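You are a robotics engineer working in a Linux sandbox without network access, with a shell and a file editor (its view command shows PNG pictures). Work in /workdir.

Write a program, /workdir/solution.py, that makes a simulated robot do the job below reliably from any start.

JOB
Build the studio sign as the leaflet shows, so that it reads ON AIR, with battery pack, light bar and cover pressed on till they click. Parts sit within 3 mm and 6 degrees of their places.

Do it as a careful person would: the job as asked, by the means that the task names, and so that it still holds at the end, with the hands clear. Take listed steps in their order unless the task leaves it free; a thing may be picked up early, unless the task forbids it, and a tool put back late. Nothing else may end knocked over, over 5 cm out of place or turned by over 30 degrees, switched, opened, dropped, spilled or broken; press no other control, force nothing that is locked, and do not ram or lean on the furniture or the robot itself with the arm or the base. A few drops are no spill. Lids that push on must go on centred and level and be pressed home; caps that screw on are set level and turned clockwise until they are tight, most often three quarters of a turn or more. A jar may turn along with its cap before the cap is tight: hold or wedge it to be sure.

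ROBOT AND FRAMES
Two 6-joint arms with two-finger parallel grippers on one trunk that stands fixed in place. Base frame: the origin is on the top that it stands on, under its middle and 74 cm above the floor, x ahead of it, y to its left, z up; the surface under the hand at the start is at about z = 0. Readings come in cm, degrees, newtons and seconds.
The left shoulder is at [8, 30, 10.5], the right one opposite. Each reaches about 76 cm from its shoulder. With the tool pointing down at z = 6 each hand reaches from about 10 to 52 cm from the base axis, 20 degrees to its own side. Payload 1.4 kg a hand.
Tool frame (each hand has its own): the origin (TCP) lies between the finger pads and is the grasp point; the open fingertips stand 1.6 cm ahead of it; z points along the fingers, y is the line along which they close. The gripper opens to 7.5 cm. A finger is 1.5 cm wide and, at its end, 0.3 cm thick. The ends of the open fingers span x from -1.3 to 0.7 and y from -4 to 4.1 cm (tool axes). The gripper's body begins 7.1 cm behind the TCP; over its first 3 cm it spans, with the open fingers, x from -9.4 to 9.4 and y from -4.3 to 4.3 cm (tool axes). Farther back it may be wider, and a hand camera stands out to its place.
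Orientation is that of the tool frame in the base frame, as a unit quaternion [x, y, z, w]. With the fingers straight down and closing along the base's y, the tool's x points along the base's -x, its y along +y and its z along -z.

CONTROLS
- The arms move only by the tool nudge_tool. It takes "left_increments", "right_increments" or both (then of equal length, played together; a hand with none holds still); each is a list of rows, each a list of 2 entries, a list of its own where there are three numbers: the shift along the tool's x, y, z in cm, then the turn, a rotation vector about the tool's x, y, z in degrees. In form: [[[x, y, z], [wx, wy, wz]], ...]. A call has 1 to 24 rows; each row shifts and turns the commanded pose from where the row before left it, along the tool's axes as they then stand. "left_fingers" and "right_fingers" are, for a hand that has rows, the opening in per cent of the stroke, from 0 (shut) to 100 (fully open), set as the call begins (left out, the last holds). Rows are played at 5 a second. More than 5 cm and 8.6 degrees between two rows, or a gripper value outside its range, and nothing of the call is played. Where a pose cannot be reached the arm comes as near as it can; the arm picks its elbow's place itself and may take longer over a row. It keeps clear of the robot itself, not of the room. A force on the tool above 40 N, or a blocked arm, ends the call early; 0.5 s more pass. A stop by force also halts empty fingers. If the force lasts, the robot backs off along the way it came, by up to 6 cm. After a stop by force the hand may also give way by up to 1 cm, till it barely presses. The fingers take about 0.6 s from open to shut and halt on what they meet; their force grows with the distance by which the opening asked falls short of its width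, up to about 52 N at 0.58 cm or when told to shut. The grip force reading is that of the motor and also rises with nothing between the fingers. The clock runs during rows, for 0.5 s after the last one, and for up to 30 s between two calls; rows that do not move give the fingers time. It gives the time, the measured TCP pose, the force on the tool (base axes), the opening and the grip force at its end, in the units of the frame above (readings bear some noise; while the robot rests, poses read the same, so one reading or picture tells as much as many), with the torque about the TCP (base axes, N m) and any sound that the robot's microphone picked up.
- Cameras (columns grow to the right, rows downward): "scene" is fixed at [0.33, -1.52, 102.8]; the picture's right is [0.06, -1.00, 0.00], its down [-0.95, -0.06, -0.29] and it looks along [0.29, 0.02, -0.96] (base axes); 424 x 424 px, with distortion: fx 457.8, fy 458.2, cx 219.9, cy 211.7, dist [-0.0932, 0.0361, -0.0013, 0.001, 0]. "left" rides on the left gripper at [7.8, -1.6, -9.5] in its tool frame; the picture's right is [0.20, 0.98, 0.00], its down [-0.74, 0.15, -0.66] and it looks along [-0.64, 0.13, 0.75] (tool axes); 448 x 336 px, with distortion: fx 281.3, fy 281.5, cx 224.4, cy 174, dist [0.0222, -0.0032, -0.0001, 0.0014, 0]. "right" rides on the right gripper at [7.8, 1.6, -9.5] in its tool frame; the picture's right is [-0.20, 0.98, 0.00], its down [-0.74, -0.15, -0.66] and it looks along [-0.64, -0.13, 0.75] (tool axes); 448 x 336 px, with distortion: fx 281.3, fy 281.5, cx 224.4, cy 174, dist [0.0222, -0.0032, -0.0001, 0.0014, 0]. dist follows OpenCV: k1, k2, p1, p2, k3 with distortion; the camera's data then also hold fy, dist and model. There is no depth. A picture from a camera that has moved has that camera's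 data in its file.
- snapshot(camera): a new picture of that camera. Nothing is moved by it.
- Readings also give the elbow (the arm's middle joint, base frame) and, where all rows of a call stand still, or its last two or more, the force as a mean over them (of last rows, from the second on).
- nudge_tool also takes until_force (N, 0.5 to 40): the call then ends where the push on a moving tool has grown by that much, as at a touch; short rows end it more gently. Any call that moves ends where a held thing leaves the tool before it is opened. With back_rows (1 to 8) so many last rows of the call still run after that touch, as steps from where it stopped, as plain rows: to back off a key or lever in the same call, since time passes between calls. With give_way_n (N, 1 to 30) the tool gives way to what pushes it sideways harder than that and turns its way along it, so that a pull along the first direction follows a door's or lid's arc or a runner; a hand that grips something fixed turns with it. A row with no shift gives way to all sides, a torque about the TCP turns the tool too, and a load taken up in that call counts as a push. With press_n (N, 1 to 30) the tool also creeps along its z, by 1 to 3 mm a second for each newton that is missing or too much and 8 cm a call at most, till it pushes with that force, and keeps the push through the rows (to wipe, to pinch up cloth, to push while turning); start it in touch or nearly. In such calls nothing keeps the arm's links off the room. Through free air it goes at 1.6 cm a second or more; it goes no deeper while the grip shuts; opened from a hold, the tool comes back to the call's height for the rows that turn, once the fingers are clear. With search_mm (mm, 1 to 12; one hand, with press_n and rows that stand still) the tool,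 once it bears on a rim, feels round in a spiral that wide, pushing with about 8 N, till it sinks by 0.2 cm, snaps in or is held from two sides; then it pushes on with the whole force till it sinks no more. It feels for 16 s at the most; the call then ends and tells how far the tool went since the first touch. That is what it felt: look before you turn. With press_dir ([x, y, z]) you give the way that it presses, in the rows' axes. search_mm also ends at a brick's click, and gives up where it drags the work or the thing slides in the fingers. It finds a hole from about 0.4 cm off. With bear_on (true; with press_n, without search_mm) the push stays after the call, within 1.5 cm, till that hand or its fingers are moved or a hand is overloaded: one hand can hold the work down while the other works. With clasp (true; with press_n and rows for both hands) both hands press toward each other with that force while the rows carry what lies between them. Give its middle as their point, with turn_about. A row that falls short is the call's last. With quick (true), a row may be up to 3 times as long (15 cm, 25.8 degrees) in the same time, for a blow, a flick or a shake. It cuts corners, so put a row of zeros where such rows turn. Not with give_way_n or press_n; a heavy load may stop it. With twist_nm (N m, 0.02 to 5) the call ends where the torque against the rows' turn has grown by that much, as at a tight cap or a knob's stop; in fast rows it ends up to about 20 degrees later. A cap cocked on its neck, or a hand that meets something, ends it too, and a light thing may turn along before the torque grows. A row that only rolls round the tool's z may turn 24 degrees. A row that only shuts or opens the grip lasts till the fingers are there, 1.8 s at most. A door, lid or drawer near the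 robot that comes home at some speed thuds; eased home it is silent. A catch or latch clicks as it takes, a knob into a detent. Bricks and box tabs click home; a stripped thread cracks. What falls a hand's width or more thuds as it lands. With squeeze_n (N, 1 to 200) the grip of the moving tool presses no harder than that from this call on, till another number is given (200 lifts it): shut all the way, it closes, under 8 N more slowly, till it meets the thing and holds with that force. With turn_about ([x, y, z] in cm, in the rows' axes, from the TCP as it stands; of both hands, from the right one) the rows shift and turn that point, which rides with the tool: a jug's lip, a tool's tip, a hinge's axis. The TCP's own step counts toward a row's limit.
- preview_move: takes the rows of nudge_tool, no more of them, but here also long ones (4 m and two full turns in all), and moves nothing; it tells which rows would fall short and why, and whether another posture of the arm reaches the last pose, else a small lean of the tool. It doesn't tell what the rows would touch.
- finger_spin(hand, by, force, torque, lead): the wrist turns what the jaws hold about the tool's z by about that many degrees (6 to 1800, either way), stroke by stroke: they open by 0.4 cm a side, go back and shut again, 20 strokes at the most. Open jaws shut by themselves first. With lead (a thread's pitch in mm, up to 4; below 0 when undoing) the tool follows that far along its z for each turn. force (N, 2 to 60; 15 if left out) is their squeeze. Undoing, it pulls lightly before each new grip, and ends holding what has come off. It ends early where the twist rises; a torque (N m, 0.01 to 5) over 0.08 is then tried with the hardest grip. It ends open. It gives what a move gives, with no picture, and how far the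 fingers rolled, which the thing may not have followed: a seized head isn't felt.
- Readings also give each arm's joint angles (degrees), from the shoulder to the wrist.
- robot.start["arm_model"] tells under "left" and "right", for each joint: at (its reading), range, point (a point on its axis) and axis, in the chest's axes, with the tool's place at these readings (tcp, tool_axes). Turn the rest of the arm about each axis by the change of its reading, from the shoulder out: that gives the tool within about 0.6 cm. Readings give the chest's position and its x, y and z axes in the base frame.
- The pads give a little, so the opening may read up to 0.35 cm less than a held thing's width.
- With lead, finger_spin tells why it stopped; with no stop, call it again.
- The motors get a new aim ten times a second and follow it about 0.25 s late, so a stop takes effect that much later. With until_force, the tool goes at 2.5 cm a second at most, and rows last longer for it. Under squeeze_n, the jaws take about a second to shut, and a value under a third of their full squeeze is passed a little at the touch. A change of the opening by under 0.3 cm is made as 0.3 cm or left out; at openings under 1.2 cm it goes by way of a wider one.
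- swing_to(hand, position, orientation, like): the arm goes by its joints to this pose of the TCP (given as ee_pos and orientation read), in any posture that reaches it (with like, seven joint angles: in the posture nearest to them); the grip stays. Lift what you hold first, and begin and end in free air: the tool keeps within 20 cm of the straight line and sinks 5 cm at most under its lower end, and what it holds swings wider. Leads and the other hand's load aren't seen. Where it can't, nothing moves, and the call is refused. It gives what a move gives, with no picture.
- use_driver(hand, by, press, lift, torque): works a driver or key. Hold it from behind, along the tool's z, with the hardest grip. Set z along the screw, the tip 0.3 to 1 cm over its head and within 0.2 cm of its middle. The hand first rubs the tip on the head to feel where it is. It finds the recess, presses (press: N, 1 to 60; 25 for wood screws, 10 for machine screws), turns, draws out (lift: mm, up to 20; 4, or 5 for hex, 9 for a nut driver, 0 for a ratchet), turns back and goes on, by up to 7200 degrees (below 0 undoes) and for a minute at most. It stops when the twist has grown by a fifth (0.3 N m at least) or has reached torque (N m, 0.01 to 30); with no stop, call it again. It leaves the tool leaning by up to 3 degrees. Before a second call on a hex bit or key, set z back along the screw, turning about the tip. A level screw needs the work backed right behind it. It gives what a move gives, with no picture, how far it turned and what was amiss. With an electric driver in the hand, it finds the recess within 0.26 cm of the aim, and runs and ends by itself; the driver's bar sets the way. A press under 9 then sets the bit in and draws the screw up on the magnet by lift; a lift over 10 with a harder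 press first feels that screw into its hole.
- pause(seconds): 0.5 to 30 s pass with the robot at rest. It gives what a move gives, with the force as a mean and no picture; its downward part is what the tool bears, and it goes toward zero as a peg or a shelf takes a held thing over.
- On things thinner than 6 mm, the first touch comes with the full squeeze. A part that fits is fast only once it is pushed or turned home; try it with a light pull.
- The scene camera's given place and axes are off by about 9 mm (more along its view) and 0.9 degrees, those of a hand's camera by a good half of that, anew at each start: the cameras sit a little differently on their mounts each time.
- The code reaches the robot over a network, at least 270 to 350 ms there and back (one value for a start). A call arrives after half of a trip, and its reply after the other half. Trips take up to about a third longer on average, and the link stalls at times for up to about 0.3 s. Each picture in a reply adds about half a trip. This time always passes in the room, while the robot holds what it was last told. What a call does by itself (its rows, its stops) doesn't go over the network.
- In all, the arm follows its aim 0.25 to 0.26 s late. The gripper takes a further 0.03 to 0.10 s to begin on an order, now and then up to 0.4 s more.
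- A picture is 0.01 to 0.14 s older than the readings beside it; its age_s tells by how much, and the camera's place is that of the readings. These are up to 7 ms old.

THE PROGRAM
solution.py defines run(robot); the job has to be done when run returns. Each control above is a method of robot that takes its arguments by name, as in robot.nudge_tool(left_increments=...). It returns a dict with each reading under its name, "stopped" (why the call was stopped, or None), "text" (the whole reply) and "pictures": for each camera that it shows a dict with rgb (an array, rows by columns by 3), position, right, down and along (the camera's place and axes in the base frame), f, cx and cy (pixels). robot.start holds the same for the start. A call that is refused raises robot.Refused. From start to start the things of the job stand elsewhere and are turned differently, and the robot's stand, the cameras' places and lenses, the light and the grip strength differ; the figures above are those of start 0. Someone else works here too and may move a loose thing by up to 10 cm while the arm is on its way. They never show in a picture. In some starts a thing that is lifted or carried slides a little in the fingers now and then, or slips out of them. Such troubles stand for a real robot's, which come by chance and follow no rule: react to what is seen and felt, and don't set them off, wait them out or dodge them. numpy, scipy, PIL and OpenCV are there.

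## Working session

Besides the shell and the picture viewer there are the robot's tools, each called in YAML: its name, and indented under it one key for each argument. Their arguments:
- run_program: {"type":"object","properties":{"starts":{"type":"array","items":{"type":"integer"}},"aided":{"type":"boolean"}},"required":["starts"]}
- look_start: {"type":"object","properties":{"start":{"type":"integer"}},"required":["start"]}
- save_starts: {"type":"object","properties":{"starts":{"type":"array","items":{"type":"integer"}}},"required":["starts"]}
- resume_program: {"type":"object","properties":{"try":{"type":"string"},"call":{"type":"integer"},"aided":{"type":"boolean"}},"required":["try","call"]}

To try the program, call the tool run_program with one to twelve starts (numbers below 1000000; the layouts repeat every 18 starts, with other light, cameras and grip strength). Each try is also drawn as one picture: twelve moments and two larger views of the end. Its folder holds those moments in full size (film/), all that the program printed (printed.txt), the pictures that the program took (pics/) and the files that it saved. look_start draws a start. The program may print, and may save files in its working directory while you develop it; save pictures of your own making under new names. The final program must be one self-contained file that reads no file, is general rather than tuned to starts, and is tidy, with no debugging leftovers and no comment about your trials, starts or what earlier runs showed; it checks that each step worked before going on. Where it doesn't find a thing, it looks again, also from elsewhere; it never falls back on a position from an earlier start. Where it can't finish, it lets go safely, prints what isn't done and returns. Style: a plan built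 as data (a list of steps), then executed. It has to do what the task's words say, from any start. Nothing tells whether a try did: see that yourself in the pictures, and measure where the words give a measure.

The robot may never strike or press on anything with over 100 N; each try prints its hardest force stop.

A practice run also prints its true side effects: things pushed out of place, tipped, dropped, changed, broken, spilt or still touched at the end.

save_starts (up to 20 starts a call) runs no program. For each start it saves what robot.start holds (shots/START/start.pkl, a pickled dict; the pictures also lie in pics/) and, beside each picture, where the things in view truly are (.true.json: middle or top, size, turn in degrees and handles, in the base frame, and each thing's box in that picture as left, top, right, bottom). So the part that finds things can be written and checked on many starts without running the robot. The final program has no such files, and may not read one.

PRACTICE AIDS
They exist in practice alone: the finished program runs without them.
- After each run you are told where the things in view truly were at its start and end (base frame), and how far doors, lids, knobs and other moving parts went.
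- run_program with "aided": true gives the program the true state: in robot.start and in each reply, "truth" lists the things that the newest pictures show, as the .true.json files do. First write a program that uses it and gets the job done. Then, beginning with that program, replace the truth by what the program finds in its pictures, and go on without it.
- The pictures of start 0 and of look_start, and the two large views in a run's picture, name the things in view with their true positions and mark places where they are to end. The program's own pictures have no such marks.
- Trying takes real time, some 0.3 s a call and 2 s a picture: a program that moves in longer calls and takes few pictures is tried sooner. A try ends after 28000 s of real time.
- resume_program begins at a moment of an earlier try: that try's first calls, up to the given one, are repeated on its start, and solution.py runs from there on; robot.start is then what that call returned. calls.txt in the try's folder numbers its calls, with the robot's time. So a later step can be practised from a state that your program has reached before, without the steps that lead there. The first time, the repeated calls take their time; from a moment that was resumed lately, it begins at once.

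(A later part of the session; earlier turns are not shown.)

```bash
cd /workdir; cat src/a_kin.py src/b_shapes.py src/c_models.py
```

```text
import math

import cv2
import numpy as np
from scipy import ndimage
from scipy.spatial.transform import Rotation

# ---------------------------------------------------------------- geometry (cm, degrees)

X, Y, Z = np.eye(3)


def unit(v):
    v = np.asarray(v, float)
    return v / np.linalg.norm(v)


def rot(axis, degrees):
    return cv2.Rodrigues(unit(axis) * math.radians(degrees))[0]


def rotvec(R):
    """Rotation vector of a matrix, in degrees."""
    return np.degrees(Rotation.from_matrix(R).as_rotvec())


def from_rotvec(w):
    return cv2.Rodrigues(np.radians(np.asarray(w, float)))[0]


def pose(R=None, p=(0, 0, 0)):
    T = np.eye(4)
    if R is not None:
        T[:3, :3] = R
    T[:3, 3] = p
    return T


def shift(x, y=None, z=None):
    return pose(None, x if y is None else (x, y, z))


def inv(T):
    return pose(T[:3, :3].T, -T[:3, :3].T @ T[:3, 3])


def apply(T, points):
    return np.asarray(points, float) @ T[:3, :3].T + T[:3, 3]


def turn_at(R, point):
    return pose(R, point - R @ point)


def twist(step, pivot):
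    """The motion (base frame) that shifts by step[:3] and turns by step[3:] about pivot."""
    return shift(step[:3]) @ turn_at(from_rotvec(step[3:]), np.asarray(pivot, float))


def untwist(motion, pivot):
    return np.append(apply(motion, pivot) - pivot, rotvec(motion[:3, :3]))


def gap(A, B):
    """Distance and angle between two poses."""
    c = (np.trace(A[:3, :3].T @ B[:3, :3]) - 1) / 2
    return np.linalg.norm(A[:3, 3] - B[:3, 3]), math.degrees(math.acos(min(1, max(-1, c))))


def blend(A, B, s):
    return pose(A[:3, :3] @ from_rotvec(s * rotvec(A[:3, :3].T @ B[:3, :3])), A[:3, 3] + s * (B[:3, 3] - A[:3, 3]))


def lattice(*axes):
    return np.stack(np.meshgrid(*axes, indexing="ij"), -1).reshape(-1, len(axes))


def tool_axes(along, closing):
    """Tool orientation from the direction of the fingers and the line along which they close."""
    z = unit(along)
    y = unit(closing - z * np.dot(closing, z))
    return np.column_stack([np.cross(y, z), y, z])


# ---------------------------------------------------------------- arm kinematics

DOWN = np.diag([-1.0, 1.0, -1.0])
SIDE = {"left": 1, "right": -1}
FOOT_X, FOOT_Y, SHOULDER_OUT, SHOULDER_Z = 6.0, 30.0, 2.0, 10.5
UPPER_ARM, FOREARM, FOREARM_BEND = 26.4, math.hypot(24.5, 6.0), math.atan2(6.0, 24.5)
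WRIST_LINK, WRIST_TO_TCP = 7.4, np.array([4.4, 0.0, 16.63])
JOINT_LOW = np.array([-100, -55, 32, -80, 12, -118.0])
JOINT_HIGH = np.array([125, 100, 150, 88, 168, 118.0])


def spins(axis, radians):
    """Rotation matrices about one of the axes 0, 1, 2."""
    R = np.zeros(np.shape(radians) + (3, 3))
    i, j = (axis + 1) % 3, (axis + 2) % 3
    R[..., axis, axis] = 1
    R[..., i, i] = R[..., j, j] = np.cos(radians)
    R[..., j, i] = np.sin(radians)
    R[..., i, j] = -R[..., j, i]
    return R


def forward(side, q):
    """TCP poses for rows of six joint angles, and the chain: shoulder, elbow, wrist pitch, wrist, wrist motor."""
    s = SIDE[side]
    q = np.radians(np.moveaxis(np.asarray(q, float), -1, 0))
    Rz = spins(2, -s * q[0])
    shoulder = np.array([FOOT_X, s * FOOT_Y, SHOULDER_Z]) + SHOULDER_OUT * Rz[..., 0]
    elbow = shoulder + UPPER_ARM * (Rz @ spins(1, q[1]))[..., 2]
    pitch = elbow + FOREARM * (Rz @ spins(1, q[1] + q[2] - np.pi / 2 - FOREARM_BEND))[..., 0]
    Rp = Rz @ spins(1, q[1] + q[2] + q[3] - np.pi)
    wrist = pitch - WRIST_LINK * Rp[..., 2]
    T = np.zeros(q[0].shape + (4, 4))
    T[..., :3, :3] = Rp @ spins(0, s * (q[4] - np.pi / 2)) @ spins(2, s * q[5]) @ DOWN
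    T[..., :3, 3] = wrist + T[..., :3, :3] @ WRIST_TO_TCP
    T[..., 3, 3] = 1
    return T, np.stack([shoulder, elbow, pitch, wrist, wrist + 5 * Rp[..., 0]], -2)


def inverse(side, T):
    """Elbow-up joint angles for TCP poses; NaN where the arm is too short."""
    s = SIDE[side]
    R = T[..., :3, :3]
    w = T[..., :3, 3] - R @ WRIST_TO_TCP - (FOOT_X, s * FOOT_Y, SHOULDER_Z)
    heading = np.arctan2(w[..., 1], w[..., 0])
    M = spins(2, -heading) @ R @ DOWN
    pitch = np.arctan2(M[..., 0, 2], M[..., 2, 2])
    r = np.hypot(w[..., 0], w[..., 1]) + WRIST_LINK * np.sin(pitch) - SHOULDER_OUT
    h = w[..., 2] + WRIST_LINK * np.cos(pitch)
    cosine = (r * r + h * h - UPPER_ARM ** 2 - FOREARM ** 2) / (2 * UPPER_ARM * FOREARM)
    bend = np.arccos(np.where(np.abs(cosine) < 1, cosine, np.nan))
    lift = np.arctan2(r, h) - np.arctan2(FOREARM * np.sin(bend), UPPER_ARM + FOREARM * cosine)
    elbow = bend + FOREARM_BEND
    return np.degrees(np.stack([-s * heading, lift, elbow, pitch + np.pi - lift - elbow,
                                np.pi / 2 - s * np.arcsin(np.clip(M[..., 1, 2], -1, 1)),
                                s * np.arctan2(M[..., 1, 0], M[..., 1, 1])], -1))


def leeway(q):
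    """Degrees left to the nearest limit of the postures that are used; negative beyond."""
    return np.nan_to_num(np.minimum(q - JOINT_LOW, JOINT_HIGH - q).min(-1), nan=-99)


def joint_jacobian(side, q):
    """Shift and turn of the TCP for one degree of each joint."""
    T = forward(side, np.vstack([q, q + 0.01 * np.eye(6)]))[0]
    return np.column_stack([untwist(A @ inv(T[0]), T[0, :3, 3]) for A in T[1:]]) / 0.01


# ---------------------------------------------------------------- solid models

def rect(x0, x1, y0, y1):
    return [(x0, y0), (x1, y0), (x1, y1), (x0, y1)]


def centred(x, y, wide, deep):
    return rect(x - wide / 2, x + wide / 2, y - deep / 2, y + deep / 2)


def oval(x, y, rx, ry, start=0, stop=360, n=16):
    angles = np.radians(np.linspace(start, stop, n, endpoint=abs(stop - start) < 360))
    return list(zip(x + rx * np.cos(angles), y + ry * np.sin(angles)))


class Prism:
    """An outline (first ring) with holes (further rings), drawn out along its own z."""

    def __init__(self, rings, z0, z1, frame=None, rims=(0, 1), uprights=True):
        self.z = (z0, z1)
        self.frame = np.eye(4) if frame is None else frame
        self.rims, self.uprights = rims, uprights
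        self.rings = []
        for i, ring in enumerate(rings):
            ring = np.array(ring, float)
            anticlockwise = cv2.contourArea(ring.astype(np.float32), True) > 0
            self.rings.append(ring if anticlockwise == (i == 0) else ring[::-1])
        self.a = np.vstack(self.rings)
        self.e = np.vstack([np.roll(r, -1, 0) - r for r in self.rings])
        self.low = np.append(self.a.min(0), z0)
        self.high = np.append(self.a.max(0), z1)

    def edges(self):
        """Every edge as start, end and the normals of the two faces that meet there."""
        found = []
        for ring in self.rings:
            after = np.roll(ring, -1, 0)
            normals = [unit((b[1] - a[1], a[0] - b[0], 0)) for a, b in zip(ring, after)]
            for i, (a, b) in enumerate(zip(ring, after)):
                found += [((*a, self.z[k]), (*b, self.z[k]), normals[i], Z * (2 * k - 1)) for k in self.rims]
                if self.uprights:
                    found.append(((*a, self.z[0]), (*a, self.z[1]), normals[i], normals[i - 1]))
        found = np.array(found, float).reshape(-1, 4, 3) @ self.frame[:3, :3].T
        found[:, :2] += self.frame[:3, 3]
        return found

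    def cuts(self, starts, ends):
        """Which of the segments (body frame) pass through the solid."""
        back = inv(self.frame)
        p = apply(back, starts)
        d = apply(back, ends) - p
        d = np.where(np.abs(d) < 1e-9, 1e-9, d)
        ta, tb = (self.low - p) / d, (self.high - p) / d
        t0 = np.maximum(np.minimum(ta, tb).max(1), 0)
        t1 = np.minimum(np.maximum(ta, tb).min(1), 1)
        hit = t0 < t1
        if hit.any():
            p, d, t0, t1 = p[hit, :2, None], d[hit, :2, None], t0[hit, None], t1[hit, None]
            wx, wy = self.a[:, 0] - p[:, 0], self.a[:, 1] - p[:, 1]
            det = d[:, 0] * self.e[:, 1] - d[:, 1] * self.e[:, 0] + 1e-15
            t = (wx * self.e[:, 1] - wy * self.e[:, 0]) / det
            s = (wx * d[:, 1] - wy * d[:, 0]) / det
            crossed = (s >= 0) & (s < 1)
            inside = (crossed & (t < t0 + 1e-6)).sum(1) % 2 == 1
            hit[hit] = inside | (crossed & (t >= t0 + 1e-6) & (t < t1 - 1e-6)).any(1)
        return hit


def block(x0, x1, y0, y1, z0, z1, **options):
    return Prism([rect(x0, x1, y0, y1)], z0, z1, **options)


class Shape:
    """A rigid thing made of prisms, with points sampled along its edges."""

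    def __init__(self, prisms, step, marks=(), counts=None):
        self.prisms = prisms
        edges = np.vstack([p.edges() for p in list(prisms) + list(marks)])
        span = edges[:, 1] - edges[:, 0]
        length = np.linalg.norm(span, axis=1)
        self.counts = np.maximum(1, np.round(length / step)).astype(int) if counts is None else counts
        which = np.repeat(np.arange(len(edges)), self.counts)
        along = np.concatenate([(np.arange(n) + 0.5) / n for n in self.counts])
        self.points = edges[which, 0] + along[:, None] * span[which]
        self.tangents = (span / length[:, None])[which]
        self.face_a, self.face_b = edges[which, 2], edges[which, 3]
        self.sharp = (self.face_a * self.face_b).sum(1) < 0.8
        self.edge = which
        self.low, self.high = edges[:, :2].min((0, 1)), edges[:, :2].max((0, 1))
        self.corners = np.array([(x, y, z) for x in (self.low[0], self.high[0])
                                 for y in (self.low[1], self.high[1]) for z in (self.low[2], self.high[2])])

    def cuts(self, starts, ends):
        hit = np.zeros(len(starts), bool)
        for prism in self.prisms:
            hit |= prism.cuts(starts, ends)
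        return hit

    def hides(self, T, points, eye):
        """Which of the points (base frame) this shape, standing at T, hides from the eye."""
        back = inv(T)
        points, eye = apply(back, points), apply(back, eye)
        ray = eye - points
        starts = points + 0.06 * ray / np.linalg.norm(ray, axis=1, keepdims=True)
        return self.cuts(starts, np.broadcast_to(eye, starts.shape))


# ---------------------------------------------------------------- the work board (its middle is the origin of the site)

BOARD_HALF, BOARD_TOP = (14.5, 35.0), 0.6
PLINTH_X, PLINTH_HALF, PLINTH_TOP, SLOT_FLOOR = -6.35, (5.15, 13.0), 3.2, 2.35
LETTER_X, PANEL_X, BAR_X, BATTERY_X = -10.125, -8.32, -6.715, -3.425
LETTER_Y = {"O": 8.7, "N": 4.9, "A": -1.1, "I": -4.9, "R": -8.7}
POST_TOP, PIN_Y, PIN_TOP = 10.82, 12.12, 11.62
SOCKETS, SOCKET_TOP = ((-8.5, 22), (-8.5, 31), (0, 22), (0, 31), (8.5, 26.5)), 1.49


def site_shape():
    rim = centred(PLINTH_X, 0, 2 * PLINTH_HALF[0], 2 * PLINTH_HALF[1])
    slots = [centred(LETTER_X, y, 1.29, 3.39) for y in LETTER_Y.values()]
    slots += [centred(PANEL_X, 0, 0.52, 22.85), centred(BAR_X, 0, 1.52, 20.13), centred(BATTERY_X, 0, 3.33, 2.73)]
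    prisms = [Prism([rim] + slots, SLOT_FLOOR, PLINTH_TOP), Prism([rim], BOARD_TOP, SLOT_FLOOR, rims=()),
              Prism([centred(0, 0, 2 * BOARD_HALF[0], 2 * BOARD_HALF[1])], 0, BOARD_TOP)]
    for s in (-1, 1):
        prisms.append(Prism([centred(PANEL_X, s * 12.11, 1.52, 1.38)], PLINTH_TOP, POST_TOP))
        prisms += [Prism([centred(PANEL_X + dx, s * 11.12, 0.5, 0.6)], PLINTH_TOP, POST_TOP) for dx in (-0.51, 0.51)]
        prisms.append(Prism([oval(PANEL_X, s * PIN_Y, 0.34, 0.34, n=12)], POST_TOP, PIN_TOP, rims=(1,)))
    prisms += [Prism([centred(x, y, 2.42, 4.62), centred(x, y, 1.38, 3.48)], BOARD_TOP, SOCKET_TOP) for x, y in SOCKETS]
    return Shape(prisms, 0.6)


SITE = site_shape()
```

```bash
cd /workdir; cat src/d_view.py src/e_hand.py src/f_space.py
```

```text
# ---------------------------------------------------------------- pictures

HEADINGS = 12


class View:
    """An undistorted picture with the pose of its camera (x right, y down, z along)."""

    def __init__(self, picture):
        self.f = float(picture["f"])
        self.centre = np.array([picture["cx"], picture["cy"]], float)
        lens = np.array([[self.f, 0, picture["cx"]], [0, picture.get("fy", self.f), picture["cy"]], [0, 0, 1]])
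        ideal = np.array([[self.f, 0, picture["cx"]], [0, self.f, picture["cy"]], [0, 0, 1]])
        rgb = np.asarray(picture["rgb"], np.float32)
        self.size = rgb.shape[1::-1]
        maps = cv2.initUndistortRectifyMap(lens, np.array(picture.get("dist", [0] * 5), float), None, ideal,
                                           self.size, cv2.CV_32FC1)
        self.rgb = cv2.GaussianBlur(cv2.remap(rgb, *maps, cv2.INTER_CUBIC, borderMode=cv2.BORDER_REPLICATE), (0, 0), 0.6)
        self.rgb = np.maximum(self.rgb, 0)
        tone = 25 * np.log(self.rgb + 40)
        grey = tone.mean(2, keepdims=True)
        self.tone = grey + 2 * cv2.GaussianBlur(tone - grey, (0, 0), 0.5)
        self.frame = (maps[0] > 2) & (maps[0] < self.size[0] - 3) & (maps[1] > 2) & (maps[1] < self.size[1] - 3)
        self.frame[[0, 1, -2, -1]] = False
        self.frame[:, [0, 1, -2, -1]] = False
        self.free = self.frame
        u, _, v = np.linalg.svd(np.column_stack([picture["right"], picture["down"], picture["along"]]))
        self.T = pose(u @ v, picture["position"])
        self.ridge_maps = {}

    def project(self, points):
        local = (np.asarray(points, float) - self.T[:3, 3]) @ self.T[:3, :3]
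        depth = local[..., 2:]
        return np.where(depth > 1, self.centre + self.f * local[..., :2] / np.maximum(depth, 1), -1e4)

    def rays(self, pixels):
        flat = (np.asarray(pixels, float) - self.centre) / self.f
        return np.concatenate([flat, np.ones_like(flat[..., :1])], -1) @ self.T[:3, :3].T

    def at_height(self, pixels, z):
        rays = self.rays(pixels)
        return self.T[:3, 3] + rays * ((z - self.T[2, 3]) / np.minimum(rays[..., 2:], -1e-3))

    def lookup(self, image, pixels):
        """Nearest pixels of an image; its border stands for all that lies outside."""
        u = np.clip(np.rint(pixels[..., 0]), 0, self.size[0] - 1).astype(np.intp)
        v = np.clip(np.rint(pixels[..., 1]), 0, self.size[1] - 1).astype(np.intp)
        return image[v, u]

    def sees(self, points):
        return self.lookup(self.free, self.project(points))

    def ridges(self, spread):
        """For each of HEADINGS normals, how near every pixel lies to an edge with that normal (0 to 1)."""
        if spread not in self.ridge_maps:
            gx = cv2.Sobel(self.tone, cv2.CV_32F, 1, 0, scale=1 / 8)
            gy = cv2.Sobel(self.tone, cv2.CV_32F, 0, 1, scale=1 / 8)
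            xx, xy, yy = [cv2.GaussianBlur((a * b).sum(2), (0, 0), 0.6) for a, b in ((gx, gx), (gx, gy), (gy, gy))]
            strength = np.sqrt(np.hypot(xx - yy, 2 * xy))
            angle = 0.5 * np.arctan2(2 * xy, xx - yy)
            u, v = np.meshgrid(*[np.arange(n, dtype=np.float32) for n in self.size])
            crest = self.free & (strength > 0.7)
            for s in (-1, 1):
                crest &= strength >= cv2.remap(strength, u + s * np.cos(angle), v + s * np.sin(angle), cv2.INTER_LINEAR)
            weight = crest * np.minimum(1, strength / 2.5)
            maps = []
            for k in range(HEADINGS):
                off = np.abs((angle - k * np.pi / HEADINGS + np.pi / 2) % np.pi - np.pi / 2)
                layer = (weight * np.clip(1.8 - off / 0.25, 0, 1)).astype(np.float32)
                maps.append(np.minimum(1, cv2.GaussianBlur(layer, (0, 0), spread) * 2.5 * spread))
            self.ridge_maps[spread] = np.array(maps)
        return self.ridge_maps[spread]

    def steps(self, pixels, normals, reach):
        """Offset along each normal to the likeliest colour step within reach, and that step's strength."""
        offsets = np.arange(-reach - 1.5, reach + 1.51, 0.5)
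        line = pixels[:, None] + offsets[:, None] * normals[:, None]
        sideways = (normals[:, ::-1] * (1, -1))[:, None]
        profile = sum(cv2.remap(self.tone, (line + k * sideways).astype(np.float32), None, cv2.INTER_LINEAR,
                                borderMode=cv2.BORDER_REPLICATE) for k in (-1, 0, 1)) / 3
        slope = np.linalg.norm(profile[:, 4:] + profile[:, 3:-1] - profile[:, 1:-3] - profile[:, :-4], axis=2) / 3
        before, middle, after = slope[:, :-2], slope[:, 1:-1], slope[:, 2:]
        offsets = offsets[3:-3]
        crest = (middle >= before) & (middle > after) & (middle > 0.55) & self.lookup(self.free, line[:, 3:-3])
        merit = crest * middle / (middle + 2) * np.exp(-0.5 * (offsets / (0.6 * reach)) ** 2)
        best = (np.arange(len(pixels)), merit.argmax(1))
        fine = 0.25 * (before[best] - after[best]) / np.minimum(before[best] - 2 * middle[best] + after[best], -1e-6)
        return offsets[best[1]] + np.clip(fine, -0.3, 0.3), middle[best] * crest[best]


def visible_edges(view, shape, T, others=()):
    """Indices of the shape's edge samples that the view shows; others are (shape, pose) pairs that may hide them."""
    eye = view.T[:3, 3]
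    ray = apply(inv(T), eye) - shape.points
    ray /= np.linalg.norm(ray, axis=1, keepdims=True)
    a, b = (ray * shape.face_a).sum(1), (ray * shape.face_b).sum(1)
    keep = np.where(shape.sharp, np.maximum(a, b) > 0.02, a * b <= 0) & (np.abs((ray * shape.tangents).sum(1)) < 0.97)
    points = apply(T, shape.points)
    index = np.flatnonzero(keep & view.sees(points))
    for other, place in [(shape, T), *others]:
        if len(index):
            index = index[~other.hides(place, points[index], eye)]
    return index


def outline(view, points, tangents):
    """Pixels of edge points and the edges' normals in the picture."""
    pixels = view.project(points)
    along = view.project(points + 0.02 * tangents) - pixels
    along /= np.linalg.norm(along, axis=-1, keepdims=True) + 1e-12
    return pixels, along[..., ::-1] * (1, -1)


def pixel_jacobian(view, points, normals, pivot):
    """How far edge points move along their normals (pixels) for a shift (cm) and a turn (degrees) about pivot."""
    local = (points - view.T[:3, 3]) @ view.T[:3, :3]
    slope = np.column_stack([normals, -(normals * local[:, :2]).sum(1) / local[:, 2]]) * (view.f / local[:, 2:])
    slope = slope @ view.T[:3, :3].T
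    return np.hstack([slope, np.radians(np.cross(points - pivot, slope))])


def edge_evidence(view, points, tangents, reach, pivot):
    """Normal equations for moving the edges onto the picture's steps, and which samples lie on one already."""
    if len(points) == 0:
        return np.zeros((6, 6)), np.zeros(6), np.zeros(0)
    pixels, normals = outline(view, points, tangents)
    miss, strength = view.steps(pixels, normals, reach)
    trust = np.minimum(1, strength / 2.5)
    weight = trust / (1 + (miss / (0.3 * reach)) ** 2) ** 2
    J = pixel_jacobian(view, points, normals, pivot)
    return J.T @ (J * weight[:, None]), J.T @ (weight * miss), trust * np.exp(-0.5 * (miss / 0.8) ** 2)


def edge_samples(views, shape, T, others=()):
    """For each view, the points and tangents (site frame) of the shape's edges that it shows."""
    found = []
    for view in views:
        index = visible_edges(view, shape, T, others)
        found.append((view, apply(T, shape.points[index]), shape.tangents[index] @ T[:3, :3].T))
    return found


def fit_motion(samples, pivot, covariance, reaches, motion=np.eye(4)):
    """The likeliest motion that lays edge samples on their pictures' steps, its normal equations and each sample's fit."""
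    prior = np.linalg.inv(covariance)
    for reach in reaches:
        evidence = [edge_evidence(view, apply(motion, points), tangents @ motion[:3, :3].T, reach, pivot)
                    for view, points, tangents in samples]
        H, g = sum(e[0] for e in evidence), sum(e[1] for e in evidence)
        so_far = untwist(motion, pivot)
        motion = twist(np.linalg.solve(H + prior, g - prior @ so_far), pivot) @ motion
    return motion, H, g + H @ so_far, np.concatenate([e[2] for e in evidence])


def twists(steps, pivot):
    """The motions of many steps at once."""
    motions = np.tile(np.eye(4), (len(steps), 1, 1))
    motions[:, :3, :3] = Rotation.from_rotvec(steps[:, 3:], degrees=True).as_matrix()
    motions[:, :3, 3] = steps[:, :3] + pivot - motions[:, :3, :3] @ pivot
    return motions


def ridge_score(view, points, tangents, motions, spread):
    """Mean edge response of the points under each of many small motions."""
    _, normals = outline(view, points, tangents)
    heading = np.rint(np.arctan2(normals[:, 1], normals[:, 0]) / np.pi * HEADINGS).astype(np.intp) % HEADINGS
    points = np.vstack([points.T, np.ones(len(points))]).astype(np.float32)
    scores = []
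    for some in np.array_split(motions, 1 + len(motions) // 2000):
        local = (inv(view.T) @ some)[:, :3].astype(np.float32) @ points
        scale = view.f / np.maximum(local[:, 2], 1)
        u = np.clip(local[:, 0] * scale + float(view.centre[0] + 0.5), 0, view.size[0] - 1).astype(np.intp)
        v = np.clip(local[:, 1] * scale + float(view.centre[1] + 0.5), 0, view.size[1] - 1).astype(np.intp)
        scores.append(view.ridges(spread)[heading, v, u].mean(1))
    return np.concatenate(scores)


def likely_motions(samples, pivot, covariance, count):
    """Searches all motions that the covariance allows, and gives the best few that differ."""
    samples = [(view, p[::1 + len(p) // 250], t[::1 + len(p) // 250]) for view, p, t in samples if len(p)]
    root = np.linalg.cholesky(covariance)
    J = np.vstack([pixel_jacobian(view, p, outline(view, p, t)[1], pivot) for view, p, t in samples]) @ root
    _, sigma, axes = np.linalg.svd(J / math.sqrt(len(J)), full_matrices=False)
    step = 1.5
    while np.prod(2 * np.floor(3 * sigma / step) + 1) > 90000:
        step *= 1.1
    grid = lattice(*[np.arange(-(3 * s // step), 3 * s // step + 1) for s in sigma])
    unusual = ((grid * step / np.maximum(sigma, 1e-9)) ** 2).sum(1)
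    grid, unusual = grid[unusual < 12], unusual[unusual < 12]
    motions = twists((grid * step / np.maximum(sigma, 1e-9)) @ axes @ root.T, pivot)
    score = sum(len(p) * ridge_score(view, p, t, motions, round(step)) for view, p, t in samples) / len(J)
    score -= 0.003 * unusual
    best = []
    while len(best) < count and score.max() > -1:
        best.append(motions[score.argmax()])
        score[np.abs(grid - grid[score.argmax()]).max(1) <= 1] = -1
    return best, step


def match_edges(samples, pivot, covariance, count=4):
    """Search and fit in one; gives what fit_motion gives."""
    starts, step = likely_motions(samples, pivot, covariance, count)
    reaches = [r for r in (8, 8, 6, 6, 4, 4) if r <= 2.7 * step] + [3, 2, 2]
    prior = np.linalg.inv(covariance)

    def merit(fit):
        moved = untwist(fit[0], pivot)
        return fit[3].sum() - 0.5 * moved @ prior @ moved

    return max((fit_motion(samples, pivot, covariance, reaches, start) for start in starts), key=merit)


def cover(view, hulls, grow):
    """The pixels covered by convex bodies, each given by its corners."""
    mask = np.zeros(view.size[::-1], np.uint8)
    for hull in hulls:
        hull = np.asarray(hull, float)
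        depth = (hull - view.T[:3, 3]) @ view.T[:3, 2] - 1.1
        cuts = [a + (b - a) * da / (da - db) for a, da in zip(hull, depth) for b, db in zip(hull, depth) if da > 0 > db]
        if depth.max() > 0:
            pixels = view.project(np.vstack([hull[depth > 0], *cuts]))
            corners = cv2.convexHull(np.rint(np.clip(pixels, -3e4, 3e4) * 8).astype(np.int32))
            cv2.fillConvexPoly(mask, corners, 1, shift=3)
    return cv2.dilate(mask, cv2.getStructuringElement(cv2.MORPH_ELLIPSE, (2 * grow + 1,) * 2)) > 0


# ---------------------------------------------------------------- the gripper as its own camera sees it

STROKE = 7.5
FINGER = {"tip out": (0.53, 0.26, 1.67), "tip in": (0.48, 0.0, 1.62), "tip far": (-0.78, -0.03, 1.5),
          "knee": (0.54, 0.75, -1.09), "flank": (0.545, 1.62, -3.17), "shoulder": (0.54, 2.1, -4.29),
          "root in": (0.66, 0.35, -6.05), "root far": (-7.49, 0.37, -6.05),
          "heel": (0.54, 2.5, -5.3), "root out": (0.66, 2.65, -6.2)}
FINGER_HULLS = (("tip out", "tip in", "tip far", "knee", "root in", "root far"),
                ("knee", "flank", "shoulder", "heel", "root out", "root in", "root far"))


def nominal_mount(side):
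    s = SIDE[side]
    u, _, v = np.linalg.svd([[0.2029 * s, -0.7387, -0.6428], [0.9792, 0.153 * s, 0.1332 * s], [0, -0.6564, 0.7544]])
    return pose(u @ v, (7.79, -1.61 * s, -9.49))


def finger_point(name, sign, opening):
    x, y, z = FINGER[name]
    return np.array([x, sign * (y + opening / 2), z])


def finger_outline(mount, opening):
    """Points and tangents (tool frame) on the silhouette of both fingers."""
    points, tangents = [], []
    for sign in (-1, 1):
        lines = [("tip out", "knee", 7, 1), ("knee", "flank", 7, 1), ("flank", "shoulder", 7, 1),
                 ("tip out", "tip in", 2, 1)]
        beyond = sign * mount[1, 3] - opening / 2
        if beyond < -0.6:
            lines += [("tip in", "tip far", 3, 1), ("tip far", "root far", 14, 0.62)]
        if beyond > 0.5:
            lines += [("tip in", "root in", 12, 0.82)]
        for a, b, n, share in lines:
            a, b = finger_point(a, sign, opening), finger_point(b, sign, opening)
            points += [a + (b - a) * share * (i + 1) / (n + 1) for i in range(n)]
            tangents += [unit(b - a)] * n
    return np.array(points), np.array(tangents)


def gripper_mask(view, mount, opening):
    """The pixels that the camera's own gripper covers."""
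    hulls = [[finger_point(name, sign, opening) for name in names] for sign in (-1, 1) for names in FINGER_HULLS]
    hulls += [lattice((front, -6), span, (-6.05, -8.5))
              for front, span in ((0.66, (opening / 2 - 3.6, opening / 2 + 2.6)), (-1.2, (-opening / 2 - 2.7, 4)))]
    return cover(view, [apply(view.T @ inv(mount), hull) for hull in hulls], 3)


def fit_mount(side, shots):
    """The camera's true pose in the tool frame, from (view, opening) pairs that show the fingers, and its merit."""
    mount = nominal_mount(side)
    for view, _ in shots:
        view.T = mount
    motion, _, _, fit = match_edges([(view, *finger_outline(mount, opening)) for view, opening in shots], mount[:3, 3],
                                    np.diag([0.5, 0.5, 0.5, 0.5, 0.5, 0.5]) ** 2)
    return inv(motion) @ mount, fit.mean()


# ---------------------------------------------------------------- free space

def finger_balls():
    """Balls (x, y from the pad outward, z, radius) that fill one finger."""
    balls = []
    for z in (1.45, 1.0, 0.5, -0.1, -0.8, -1.6, -2.5, -3.6, -4.9):
        inner = np.interp(z, (-6.05, 1.62), (0.36, 0))
        r = (np.interp(z, (-6.2, -4.29, -1.09, 1.67), (2.75, 2.1, 0.75, 0.26)) - inner) / 2
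        near, far = 0.58 - r, np.interp(z, (-6.05, 1.5), (-7.9, -0.8)) + r
        balls += [(x, inner + r, z, r) for x in np.linspace(far, near, math.ceil((near - far) / (0.35 + r)) + 1)]
    return np.array(balls)


FINGER_BALLS = finger_balls()
BODY_BALLS = np.array([(x, y, -7.7, 1.9) for x in (-8, -5.5, -3, -0.5) for y in (-3.3, -1.1, 1.1, 3.3)]
                      + [(-4.4, 0, z, 3.9) for z in (-11, -14, -17)] + [(x, 0, -12, 1.7) for x in (0.5, 3, 5.5)])


def gripper_balls(mount, opening):
    outward = FINGER_BALLS + (0, opening / 2, 0, 0)
    camera = np.append(mount[:3, 3] - mount[:3, 2], 2.6)
    return np.vstack([outward, outward * (1, -1, 1, 1), BODY_BALLS, camera])


def link_balls(chain):
    """Balls along the upper arm, the forearm and the wrist, for chains as forward gives them."""
    shoulder, elbow, pitch, wrist, motor = np.moveaxis(chain, -2, 0)
    centres = [shoulder + s * (elbow - shoulder) for s in (0.25, 0.5, 0.75)]
    centres += [elbow + s * (pitch - elbow) for s in (0, 0.2, 0.4, 0.6, 0.8)] + [pitch, wrist, motor]
    return np.stack(centres, -2), np.array([5, 5, 5, 6, 6, 5.5, 5, 5, 5, 4.5, 4.2])


def shell_balls(shape):
    """Small balls all over a shape's bounding box."""
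    r = min(0.45, (shape.high - shape.low).min() / 2)
    axes = [np.linspace(a + r, b - r, math.ceil((b - a - 2 * r) / 1.1) + 1) for a, b in zip(shape.low, shape.high)]
    centres = lattice(*axes)
    return np.column_stack([centres, np.full(len(centres), r)])


def box(low, high, T=None):
    """An obstacle: its centre's pose and its half sizes."""
    low, high = np.array(low, float), np.array(high, float)
    return (np.eye(4) if T is None else T) @ shift((low + high) / 2), (high - low) / 2


def clearance(centres, radii, boxes, enough=4.0):
    """For each set of balls (n, k, 3), the least gap to the table and the boxes, up to enough."""
    n, k = centres.shape[:2]
    flat = centres.reshape(-1, 3).astype(np.float32)
    radii = np.tile(radii, n).astype(np.float32)
    bottom = flat[:, 2] - radii
    gaps = np.minimum(bottom, enough)
    slack = radii + enough
    for T, half in boxes:
        extent = np.abs(T[:3, :3]) @ half
        near = np.flatnonzero(bottom < T[2, 3] + extent[2] + enough)
        for axis in (1, 0):
            near = near[np.abs(flat[near, axis] - T[axis, 3]) < extent[axis] + slack[near]]
        if len(near):
            beyond = np.abs((flat[near] - T[:3, 3]) @ T[:3, :3]) - half
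            distance = np.linalg.norm(np.maximum(beyond, 0), axis=1) + np.minimum(beyond.max(1), 0)
            gaps[near] = np.minimum(gaps[near], distance - radii[near])
    return gaps.reshape(n, k).min(1)


JOINT_LEVER = np.array([0.7, 0.7, 0.6, 0.45, 0.35, 0.25])


def joint_line(a, b, step=1.0):
    """Postures from a to b, so close that nothing on the arm moves much more than step between them."""
    n = max(1, math.ceil(np.linalg.norm((b - a) * JOINT_LEVER) / step))
    return a + np.linspace(0, 1, n + 1)[1:, None] * (b - a)


def find_path(start, goal, is_free, rounds=250):
    """Corners of a free path in joint space (two trees grown toward each other), or None."""
    def passable(a, b):
        line = joint_line(a, b)
        return is_free(line[::-5]).all() and is_free(line).all()

    if passable(start, goal):
        return [start, goal]
    chance = np.random.default_rng(1)
    trees = [([start], [-1]), ([goal], [-1])]

    def grow(tree, aim):
        nodes, parents = tree
        nearest = int(np.linalg.norm((np.array(nodes) - aim) * JOINT_LEVER, axis=1).argmin())
        line = joint_line(nodes[nearest], aim)
        free = is_free(line)
        reached = len(line) if free.all() else int(free.argmin()) - 1
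        if reached <= 0:
            return False
        nodes.append(line[reached - 1])
        parents.append(nearest)
        return free.all()

    def branch(tree):
        nodes, parents = tree
        i, found = len(nodes) - 1, []
        while i >= 0:
            found.append(nodes[i])
            i = parents[i]
        return found

    for k in range(rounds):
        spread = min(1.0, 0.3 + k / 40)
        aim = start + chance.random() * (goal - start) + spread * (chance.normal(size=6) * (20, 15, 20, 20, 20, 30)
                                                                   - (0, 15, 25, 10, 0, 0))
        first, second = trees[k % 2], trees[1 - k % 2]
        grow(first, np.clip(aim, JOINT_LOW + 3, JOINT_HIGH - 3))
        if grow(second, first[0][-1]):
            path = branch(trees[0])[::-1] + branch(trees[1])[1:]
            short = [path[0]]
            i = 0
            while i < len(path) - 1:
                i = next((j for j in range(len(path) - 1, i + 1, -1) if passable(path[i], path[j])), i + 1)
                short.append(path[i])
            return short
    return None
```

```bash
cd /workdir; cat src/g_arm.py src/h_world.py
```

```text
# ---------------------------------------------------------------- arms

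class Trouble(Exception):
    """Something did not go as planned; the step may be tried again."""


class Calibration:
    """A Kalman filter over where the robot stands on the site and how far each joint is off its reading.

    Its state: the stand (x, y, turn), then for each arm six lasting offsets and six that fade as the arm moves.
    """

    LASTING = {"left": slice(3, 9), "right": slice(15, 21)}
    FADING = {"left": slice(9, 15), "right": slice(21, 27)}
    WANDER, FADE_TRAVEL = 0.3, 35.0
    MODEL_ERROR = np.diag([0.02, 0.02, 0.02, 0.05, 0.05, 0.05]) ** 2

    def __init__(self, stand):
        self.stand = stand
        self.state = np.zeros(27)
        self.covariance = np.diag([1.5, 1.5, 1.0] + ([2.2] * 6 + [self.WANDER] * 6) * 2) ** 2

    def base(self):
        return shift(*self.state[:2], 0) @ pose(rot(Z, self.state[2])) @ self.stand

    def offsets(self, side):
        return self.state[self.LASTING[side]] + self.state[self.FADING[side]]

    def forward(self, side, q):
        T, chain = forward(side, q + self.offsets(side))
        return self.base() @ T, apply(self.base(), chain)

    def inverse(self, side, T):
        return inverse(side, inv(self.base()) @ T) - self.offsets(side)

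    def moved(self, side, change):
        keep = np.ones(27)
        keep[self.FADING[side]] = math.exp(-np.linalg.norm(change * JOINT_LEVER) / self.FADE_TRAVEL)
        self.state *= keep
        self.covariance = self.covariance * np.outer(keep, keep) + np.diag((1 - keep ** 2) * self.WANDER ** 2)

    def jacobian(self, side, q, pivot):
        """The hand's twist about pivot for a change of the state."""
        J = np.zeros((6, 27))
        J[:2, :2] = np.eye(2)
        J[:, 2] = np.append(np.radians(np.cross(Z, pivot - (*self.state[:2], 0))), Z)
        T = self.forward(side, np.vstack([q, q + 0.01 * np.eye(6)]))[0]
        J[:, self.LASTING[side]] = J[:, self.FADING[side]] = np.column_stack(
            [untwist(A @ inv(T[0]), pivot) for A in T[1:]]) / 0.01
        return J

    def uncertainty(self, side, q, pivot):
        J = self.jacobian(side, q, pivot)
        return J @ self.covariance @ J.T + self.MODEL_ERROR

    def learn(self, side, q, pivot, H, g):
        """Takes in normal equations for the hand's twist about pivot."""
        J = self.jacobian(side, q, pivot)
        soften = np.linalg.inv(np.eye(6) + H @ self.MODEL_ERROR)
        self.covariance = np.linalg.inv(np.linalg.inv(self.covariance) + J.T @ soften @ H @ J)
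        self.state += self.covariance @ J.T @ soften @ g


STILL = [[0, 0, 0], [0, 0, 0]]
JOINT_JITTER = 0.12


class Arm:
    """One arm. Its joints stick until the command leads them by a certain band, so every move adds that lead."""

    def __init__(self, robot, side, calibration):
        self.robot, self.side, self.calibration = robot, side, calibration
        self.mount = nominal_mount(side)
        self.part, self.hold = None, None
        self.lead = np.zeros(6)
        self.q = np.delete(robot.start[side + "_joint angles"], 2)
        self.read(robot.start)

    def band(self):
        reach = np.linalg.norm(forward(self.side, self.q)[1][3, :2] - (FOOT_X, SIDE[self.side] * FOOT_Y))
        return np.array([0.36, max(0.5, 0.031 * reach), 0.8, 0.74, 0.76, 0.68])

    def note(self, q):
        self.calibration.moved(self.side, q - self.q)
        self.lead = np.clip(self.lead - (q - self.q), -self.band(), self.band())
        self.q = q

    def read(self, reply):
        self.reply = reply
        q = np.delete(reply[self.side + "_joint angles"], 2)
        T = pose(Rotation.from_quat(reply[self.side + "_orientation"]).as_matrix(), reply[self.side + "_ee_pos"])
        weight = np.array([4, 4, 4, 0.5, 0.5, 0.5])
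        A = weight[:, None] * joint_jacobian(self.side, q)
        miss = weight * untwist(T @ inv(forward(self.side, q)[0]), T[:3, 3])
        self.note(q + np.linalg.solve(A.T @ A + np.eye(6), A.T @ miss))
        self.opening = reply[self.side + "_opening"]

    def pose(self):
        return self.calibration.forward(self.side, self.q)[0]

    def joints(self, T):
        return self.calibration.inverse(self.side, T)

    def nudge(self, rows, opening=None, **options):
        if opening is not None:
            options[self.side + "_fingers"] = float(np.clip(100 * opening / STROKE, 0, 100))
        self.read(self.robot.nudge_tool(**{self.side + "_increments": rows}, **options))
        return self.reply

    def follow(self, postures, rest=0, **options):
        """Plays rows that take the joints through the postures; tells whether all of them were played."""
        aims = [self.q + self.lead]
        before, band = self.q, self.band()
        for q in postures:
            change = q - before
            aims.append(np.where(np.abs(change) > 0.01, q + np.sign(change) * band, aims[-1] + change))
            before = q
        dense = aims[:1]
        for a, b in zip(aims, aims[1:]):
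            distance, angle = gap(*forward(self.side, np.array([a, b]))[0])
            dense += list(np.linspace(a, b, 1 + max(1, math.ceil(max(distance / 4.7, angle / 8.2))))[1:])
        dense += dense[-1:] * rest
        for batch in np.array_split(np.arange(1, len(dense)), math.ceil((len(dense) - 1) / 24)):
            T = forward(self.side, np.array(dense[batch[0] - 1:batch[-1] + 1]))[0]
            steps = [inv(A) @ B for A, B in zip(T, T[1:])]
            self.lead = self.lead + dense[batch[-1]] - dense[batch[0] - 1]
            if self.nudge([[S[:3, 3].tolist(), rotvec(S[:3, :3]).tolist()] for S in steps], **options)["stopped"]:
                return False
        return True

    def sweep(self, corners, speed=3.2, **options):
        """Runs along a path in joint space, starting and ending gently."""
        line = np.vstack([self.q] + [joint_line(a, b, 0.5) for a, b in zip([self.q] + corners[1:], corners[1:])])
        T = forward(self.side, line)[0]
        cost = [max(d / speed, a / (2.1 * speed), 1e-6) for d, a in (gap(A, B) for A, B in zip(T, T[1:]))]
        clock = np.append(0, np.cumsum(cost))
        n = math.ceil(clock[-1] + 2.5)
        pace = np.minimum(np.minimum(np.arange(1, n + 1) / 2, np.arange(n, 0, -1) / 3.5), 1)
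        ticks = np.cumsum(pace) / pace.sum() * clock[-1]
        return self.follow(np.column_stack([np.interp(ticks, clock, joint) for joint in line.T]), rest=1, **options)

    def slide(self, goal, step=0.8, **options):
        """Takes the tool along a straight line."""
        start = self.pose()
        distance, angle = gap(start, goal)
        n = max(1, math.ceil(max(distance / step, angle / (4 * step))))
        postures = self.joints(np.array([blend(start, goal, (i + 1) / n) for i in range(n)]))
        if leeway(postures).min() < -2:
            raise Trouble("a straight move is out of reach")
        return self.follow(postures, **options)

    def settle(self, goal, points, tolerance, tries=6):
        """Brings points (tool frame) to where the goal pose has them, moving as few joints as will do."""
        for attempt in range(tries + 1):
            T = self.calibration.forward(self.side, np.vstack([self.q, self.q + 0.01 * np.eye(6)]))[0]
            places = np.array([apply(A, points).ravel() for A in T])
            miss = apply(goal, points).ravel() - places[0]
            error = np.linalg.norm(miss.reshape(-1, 3), axis=1).max()
            if error < tolerance or attempt == tries:
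                return error
            J = (places[1:] - places[0]).T / 0.01
            options = []
            for used in lattice(*[(0, 1)] * 6)[1:]:
                change = np.linalg.lstsq(J * used, miss, rcond=None)[0] * used
                options.append((((miss - J @ change) ** 2).sum() + ((JOINT_JITTER * J * used) ** 2).sum(), change))
            self.follow([self.q + min(options, key=lambda option: option[0])[1]], rest=1)

    def fingers(self, opening, **options):
        return self.nudge([STILL], opening, **options)

    def boxes(self):
        """The arm as obstacles."""
        T, chain = self.calibration.forward(self.side, self.q)
        found = [box((-9.9, -5, -9.6), (1.4, 5, -5.8), T), box((-8.2, -3.8, -19), (-0.6, 3.8, -9), T),
                 box((-1, -1.7, -13.7), (7.2, 1.7, -10.3), T), box((-2.4, -2.4, -3.6), (2.4, 2.4, 1.2), T @ self.mount)]
        found += [box((far, -wide, z - 2.6), (0.6, wide, z), T) for z, far, wide in
                  ((1.7, -3.2, self.opening / 2 + 0.75), (-0.9, -5.6, self.opening / 2 + 1.8),
                   (-3.5, -8, self.opening / 2 + 2.7))]
        foot = chain[0] * (1, 1, 0)
        for a, b, r in ((foot, chain[0], 5), (chain[0], chain[1], 4.5), (chain[1], chain[2], 5), (chain[2], chain[3], 4),
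                        (chain[3], chain[4], 3.5)):
            across = np.cross(Z, chain[2] - chain[0] + 1e-6)
            found.append(box((-r, -r, -r), (r, r, np.linalg.norm(b - a) + r), pose(tool_axes(b - a, across), a)))
        return found


# ---------------------------------------------------------------- the work space and travel through it

FIXTURES = ([box((-BOARD_HALF[0], -BOARD_HALF[1], -1), (*BOARD_HALF, BOARD_TOP)),
             box((PLINTH_X - PLINTH_HALF[0], -PLINTH_HALF[1], 0), (PLINTH_X + PLINTH_HALF[0], PLINTH_HALF[1], PLINTH_TOP))]
            + [box((-0.76, -0.99, 0), (0.76, 0.99, POST_TOP), shift(PANEL_X, s * 11.81, 0)) for s in (-1, 1)]
            + [box((-0.34, -0.34, 0), (0.34, 0.34, PIN_TOP), shift(PANEL_X, s * PIN_Y, 0)) for s in (-1, 1)]
            + [box((-1.21, -2.31, 0), (1.21, 2.31, SOCKET_TOP), shift(x, y, 0)) for x, y in SOCKETS]
            + [box((x - 0.9, -19.6, 0), (x + 0.9, -17, 2.6)) for x in (-7.5, 7.5)]
            + [box((x - 0.6, -32.6, 0), (x + 0.6, -26.4, 1.4)) for x in (-9, 9)])
ROBOT_FIXTURES = ([box((-5.5, -5.5, 0), (5.5, 5.5, 1)), box((-4, -4, 0), (4, 4, 6)), box((-2.5, -2.5, 0), (2.5, 2.5, 120))]
                  + [box((2, y - 10.5, 0), (10, y + 10.5, 1)) for y in (-FOOT_Y, FOOT_Y)])
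ABOVE_LOOSE_THINGS = 8.0


class World:
    """The arms, the parts and all that stands in the way, in the frame of the site."""

    def __init__(self, robot):
        self.calibration = Calibration(np.eye(4))
        self.arms = {side: Arm(robot, side, self.calibration) for side in SIDE}
        self.parts = {}
        self.surroundings, self.screens = [], []

    def other(self, arm):
        return self.arms["left" if arm.side == "right" else "right"]

    def standing(self, skip=()):
        """The parts whose places are known and that no hand holds."""
        held = [arm.part for arm in self.arms.values()]
        return [part for part in self.parts.values() if part.pose is not None and part not in held and part not in skip]

    def obstacles(self, skip=()):
        base = self.calibration.base()
        return (FIXTURES + self.surroundings + [(base @ T, half) for T, half in ROBOT_FIXTURES]
                + [(part.pose @ T, half) for part in self.standing(skip) for T, half in part.boxes])

    def balls(self, arm, postures, opening, load=None):
        """Centres and radii of the balls that fill the hand, its load (balls in the tool frame) and the arm."""
        T, chain = self.calibration.forward(arm.side, postures)
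        hand = gripper_balls(arm.mount, opening)
        hand = hand if load is None else np.vstack([hand, load])
        links, radii = link_balls(chain)
        centres = hand[:, :3] @ T[:, :3, :3].transpose(0, 2, 1) + T[:, None, :3, 3]
        return np.concatenate([centres, links], 1), np.append(hand[:, 3], radii), T

    def own_clearance(self, arm, centres, radii):
        """The gap between a hand and its own arm's foot and upper arm."""
        hand, upper = centres[:, :-11], centres[:, -11:-8]
        foot = apply(self.calibration.base(), [(FOOT_X, SIDE[arm.side] * FOOT_Y, z) for z in (3, 9)])
        own = np.concatenate([upper, np.broadcast_to(foot, (len(centres), 2, 3))], 1)
        return (np.linalg.norm(hand[:, :, None] - own[:, None], axis=3) - radii[:-11, None] - 6).min((1, 2))

    def room(self, arm, postures, opening, obstacles, load=None):
        centres, radii, _ = self.balls(arm, postures, opening, load)
        return np.minimum(clearance(centres, radii, obstacles, 6), self.own_clearance(arm, centres, radii))

    def margin(self, arm, q):
        spread = self.calibration.uncertainty(arm.side, q, self.calibration.forward(arm.side, q)[0][:3, 3])
        return 1.3 + 1.3 * math.sqrt(np.linalg.eigvalsh(spread[:3, :3])[-1])

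    def load(self, arm):
        if arm.part is None:
            return None
        return np.column_stack([apply(arm.hold, arm.part.balls[:, :3]), arm.part.balls[:, 3]])

    def route(self, arm, goal):
        """A path that keeps its distance and, but for its ends, stays above the loose things; None if there is none."""
        obstacles, load = self.obstacles() + self.other(arm).boxes(), self.load(arm)
        margin = self.margin(arm, goal)

        def measure(postures):
            centres, radii, T = self.balls(arm, postures, arm.opening, load)
            room = np.minimum(clearance(centres, radii, obstacles, margin + 0.1), self.own_clearance(arm, centres, radii))
            return room, (centres[..., 2] - radii).min(1), T[:, :3, 3]

        ends = np.array([arm.q, goal])
        end_room, end_low, end_place = measure(ends)

        def is_free(postures):
            room, low, place = measure(postures)
            away = np.linalg.norm((postures[:, None] - ends) * JOINT_LEVER, axis=2)
            aside = np.linalg.norm((place[:, None] - end_place)[..., :2], axis=2)
            return ((room >= np.minimum(margin, (end_room - 0.15 + 0.15 * away).min(1)))
                    & (low >= np.minimum(ABOVE_LOOSE_THINGS, (end_low - 1.5 + 0.7 * aside).min(1))))

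        return find_path(arm.q, goal, is_free)

    def travel(self, arm, goal):
        """Goes to a posture; the other arm makes way if it must."""
        other = self.other(arm)
        blocked = self.room(arm, goal[None], arm.opening, other.boxes(), self.load(arm))[0] < 2
        path = None if blocked else self.route(arm, goal)
        if path is None and np.abs(other.q - PARKED).max() > 5 and np.abs(goal - PARKED).max() > 0:
            self.travel(other, PARKED)
            path = self.route(arm, goal)
        if path is None:
            raise Trouble(f"no free way for the {arm.side} arm")
        if not arm.sweep(path, 3.4 if arm.part is None else 2.6):
            raise Trouble(f"the {arm.side} arm was stopped on its way: {arm.reply['stopped']}")


PARKED = np.array([-75.0, -15, 104, 76, 90, 0])
```

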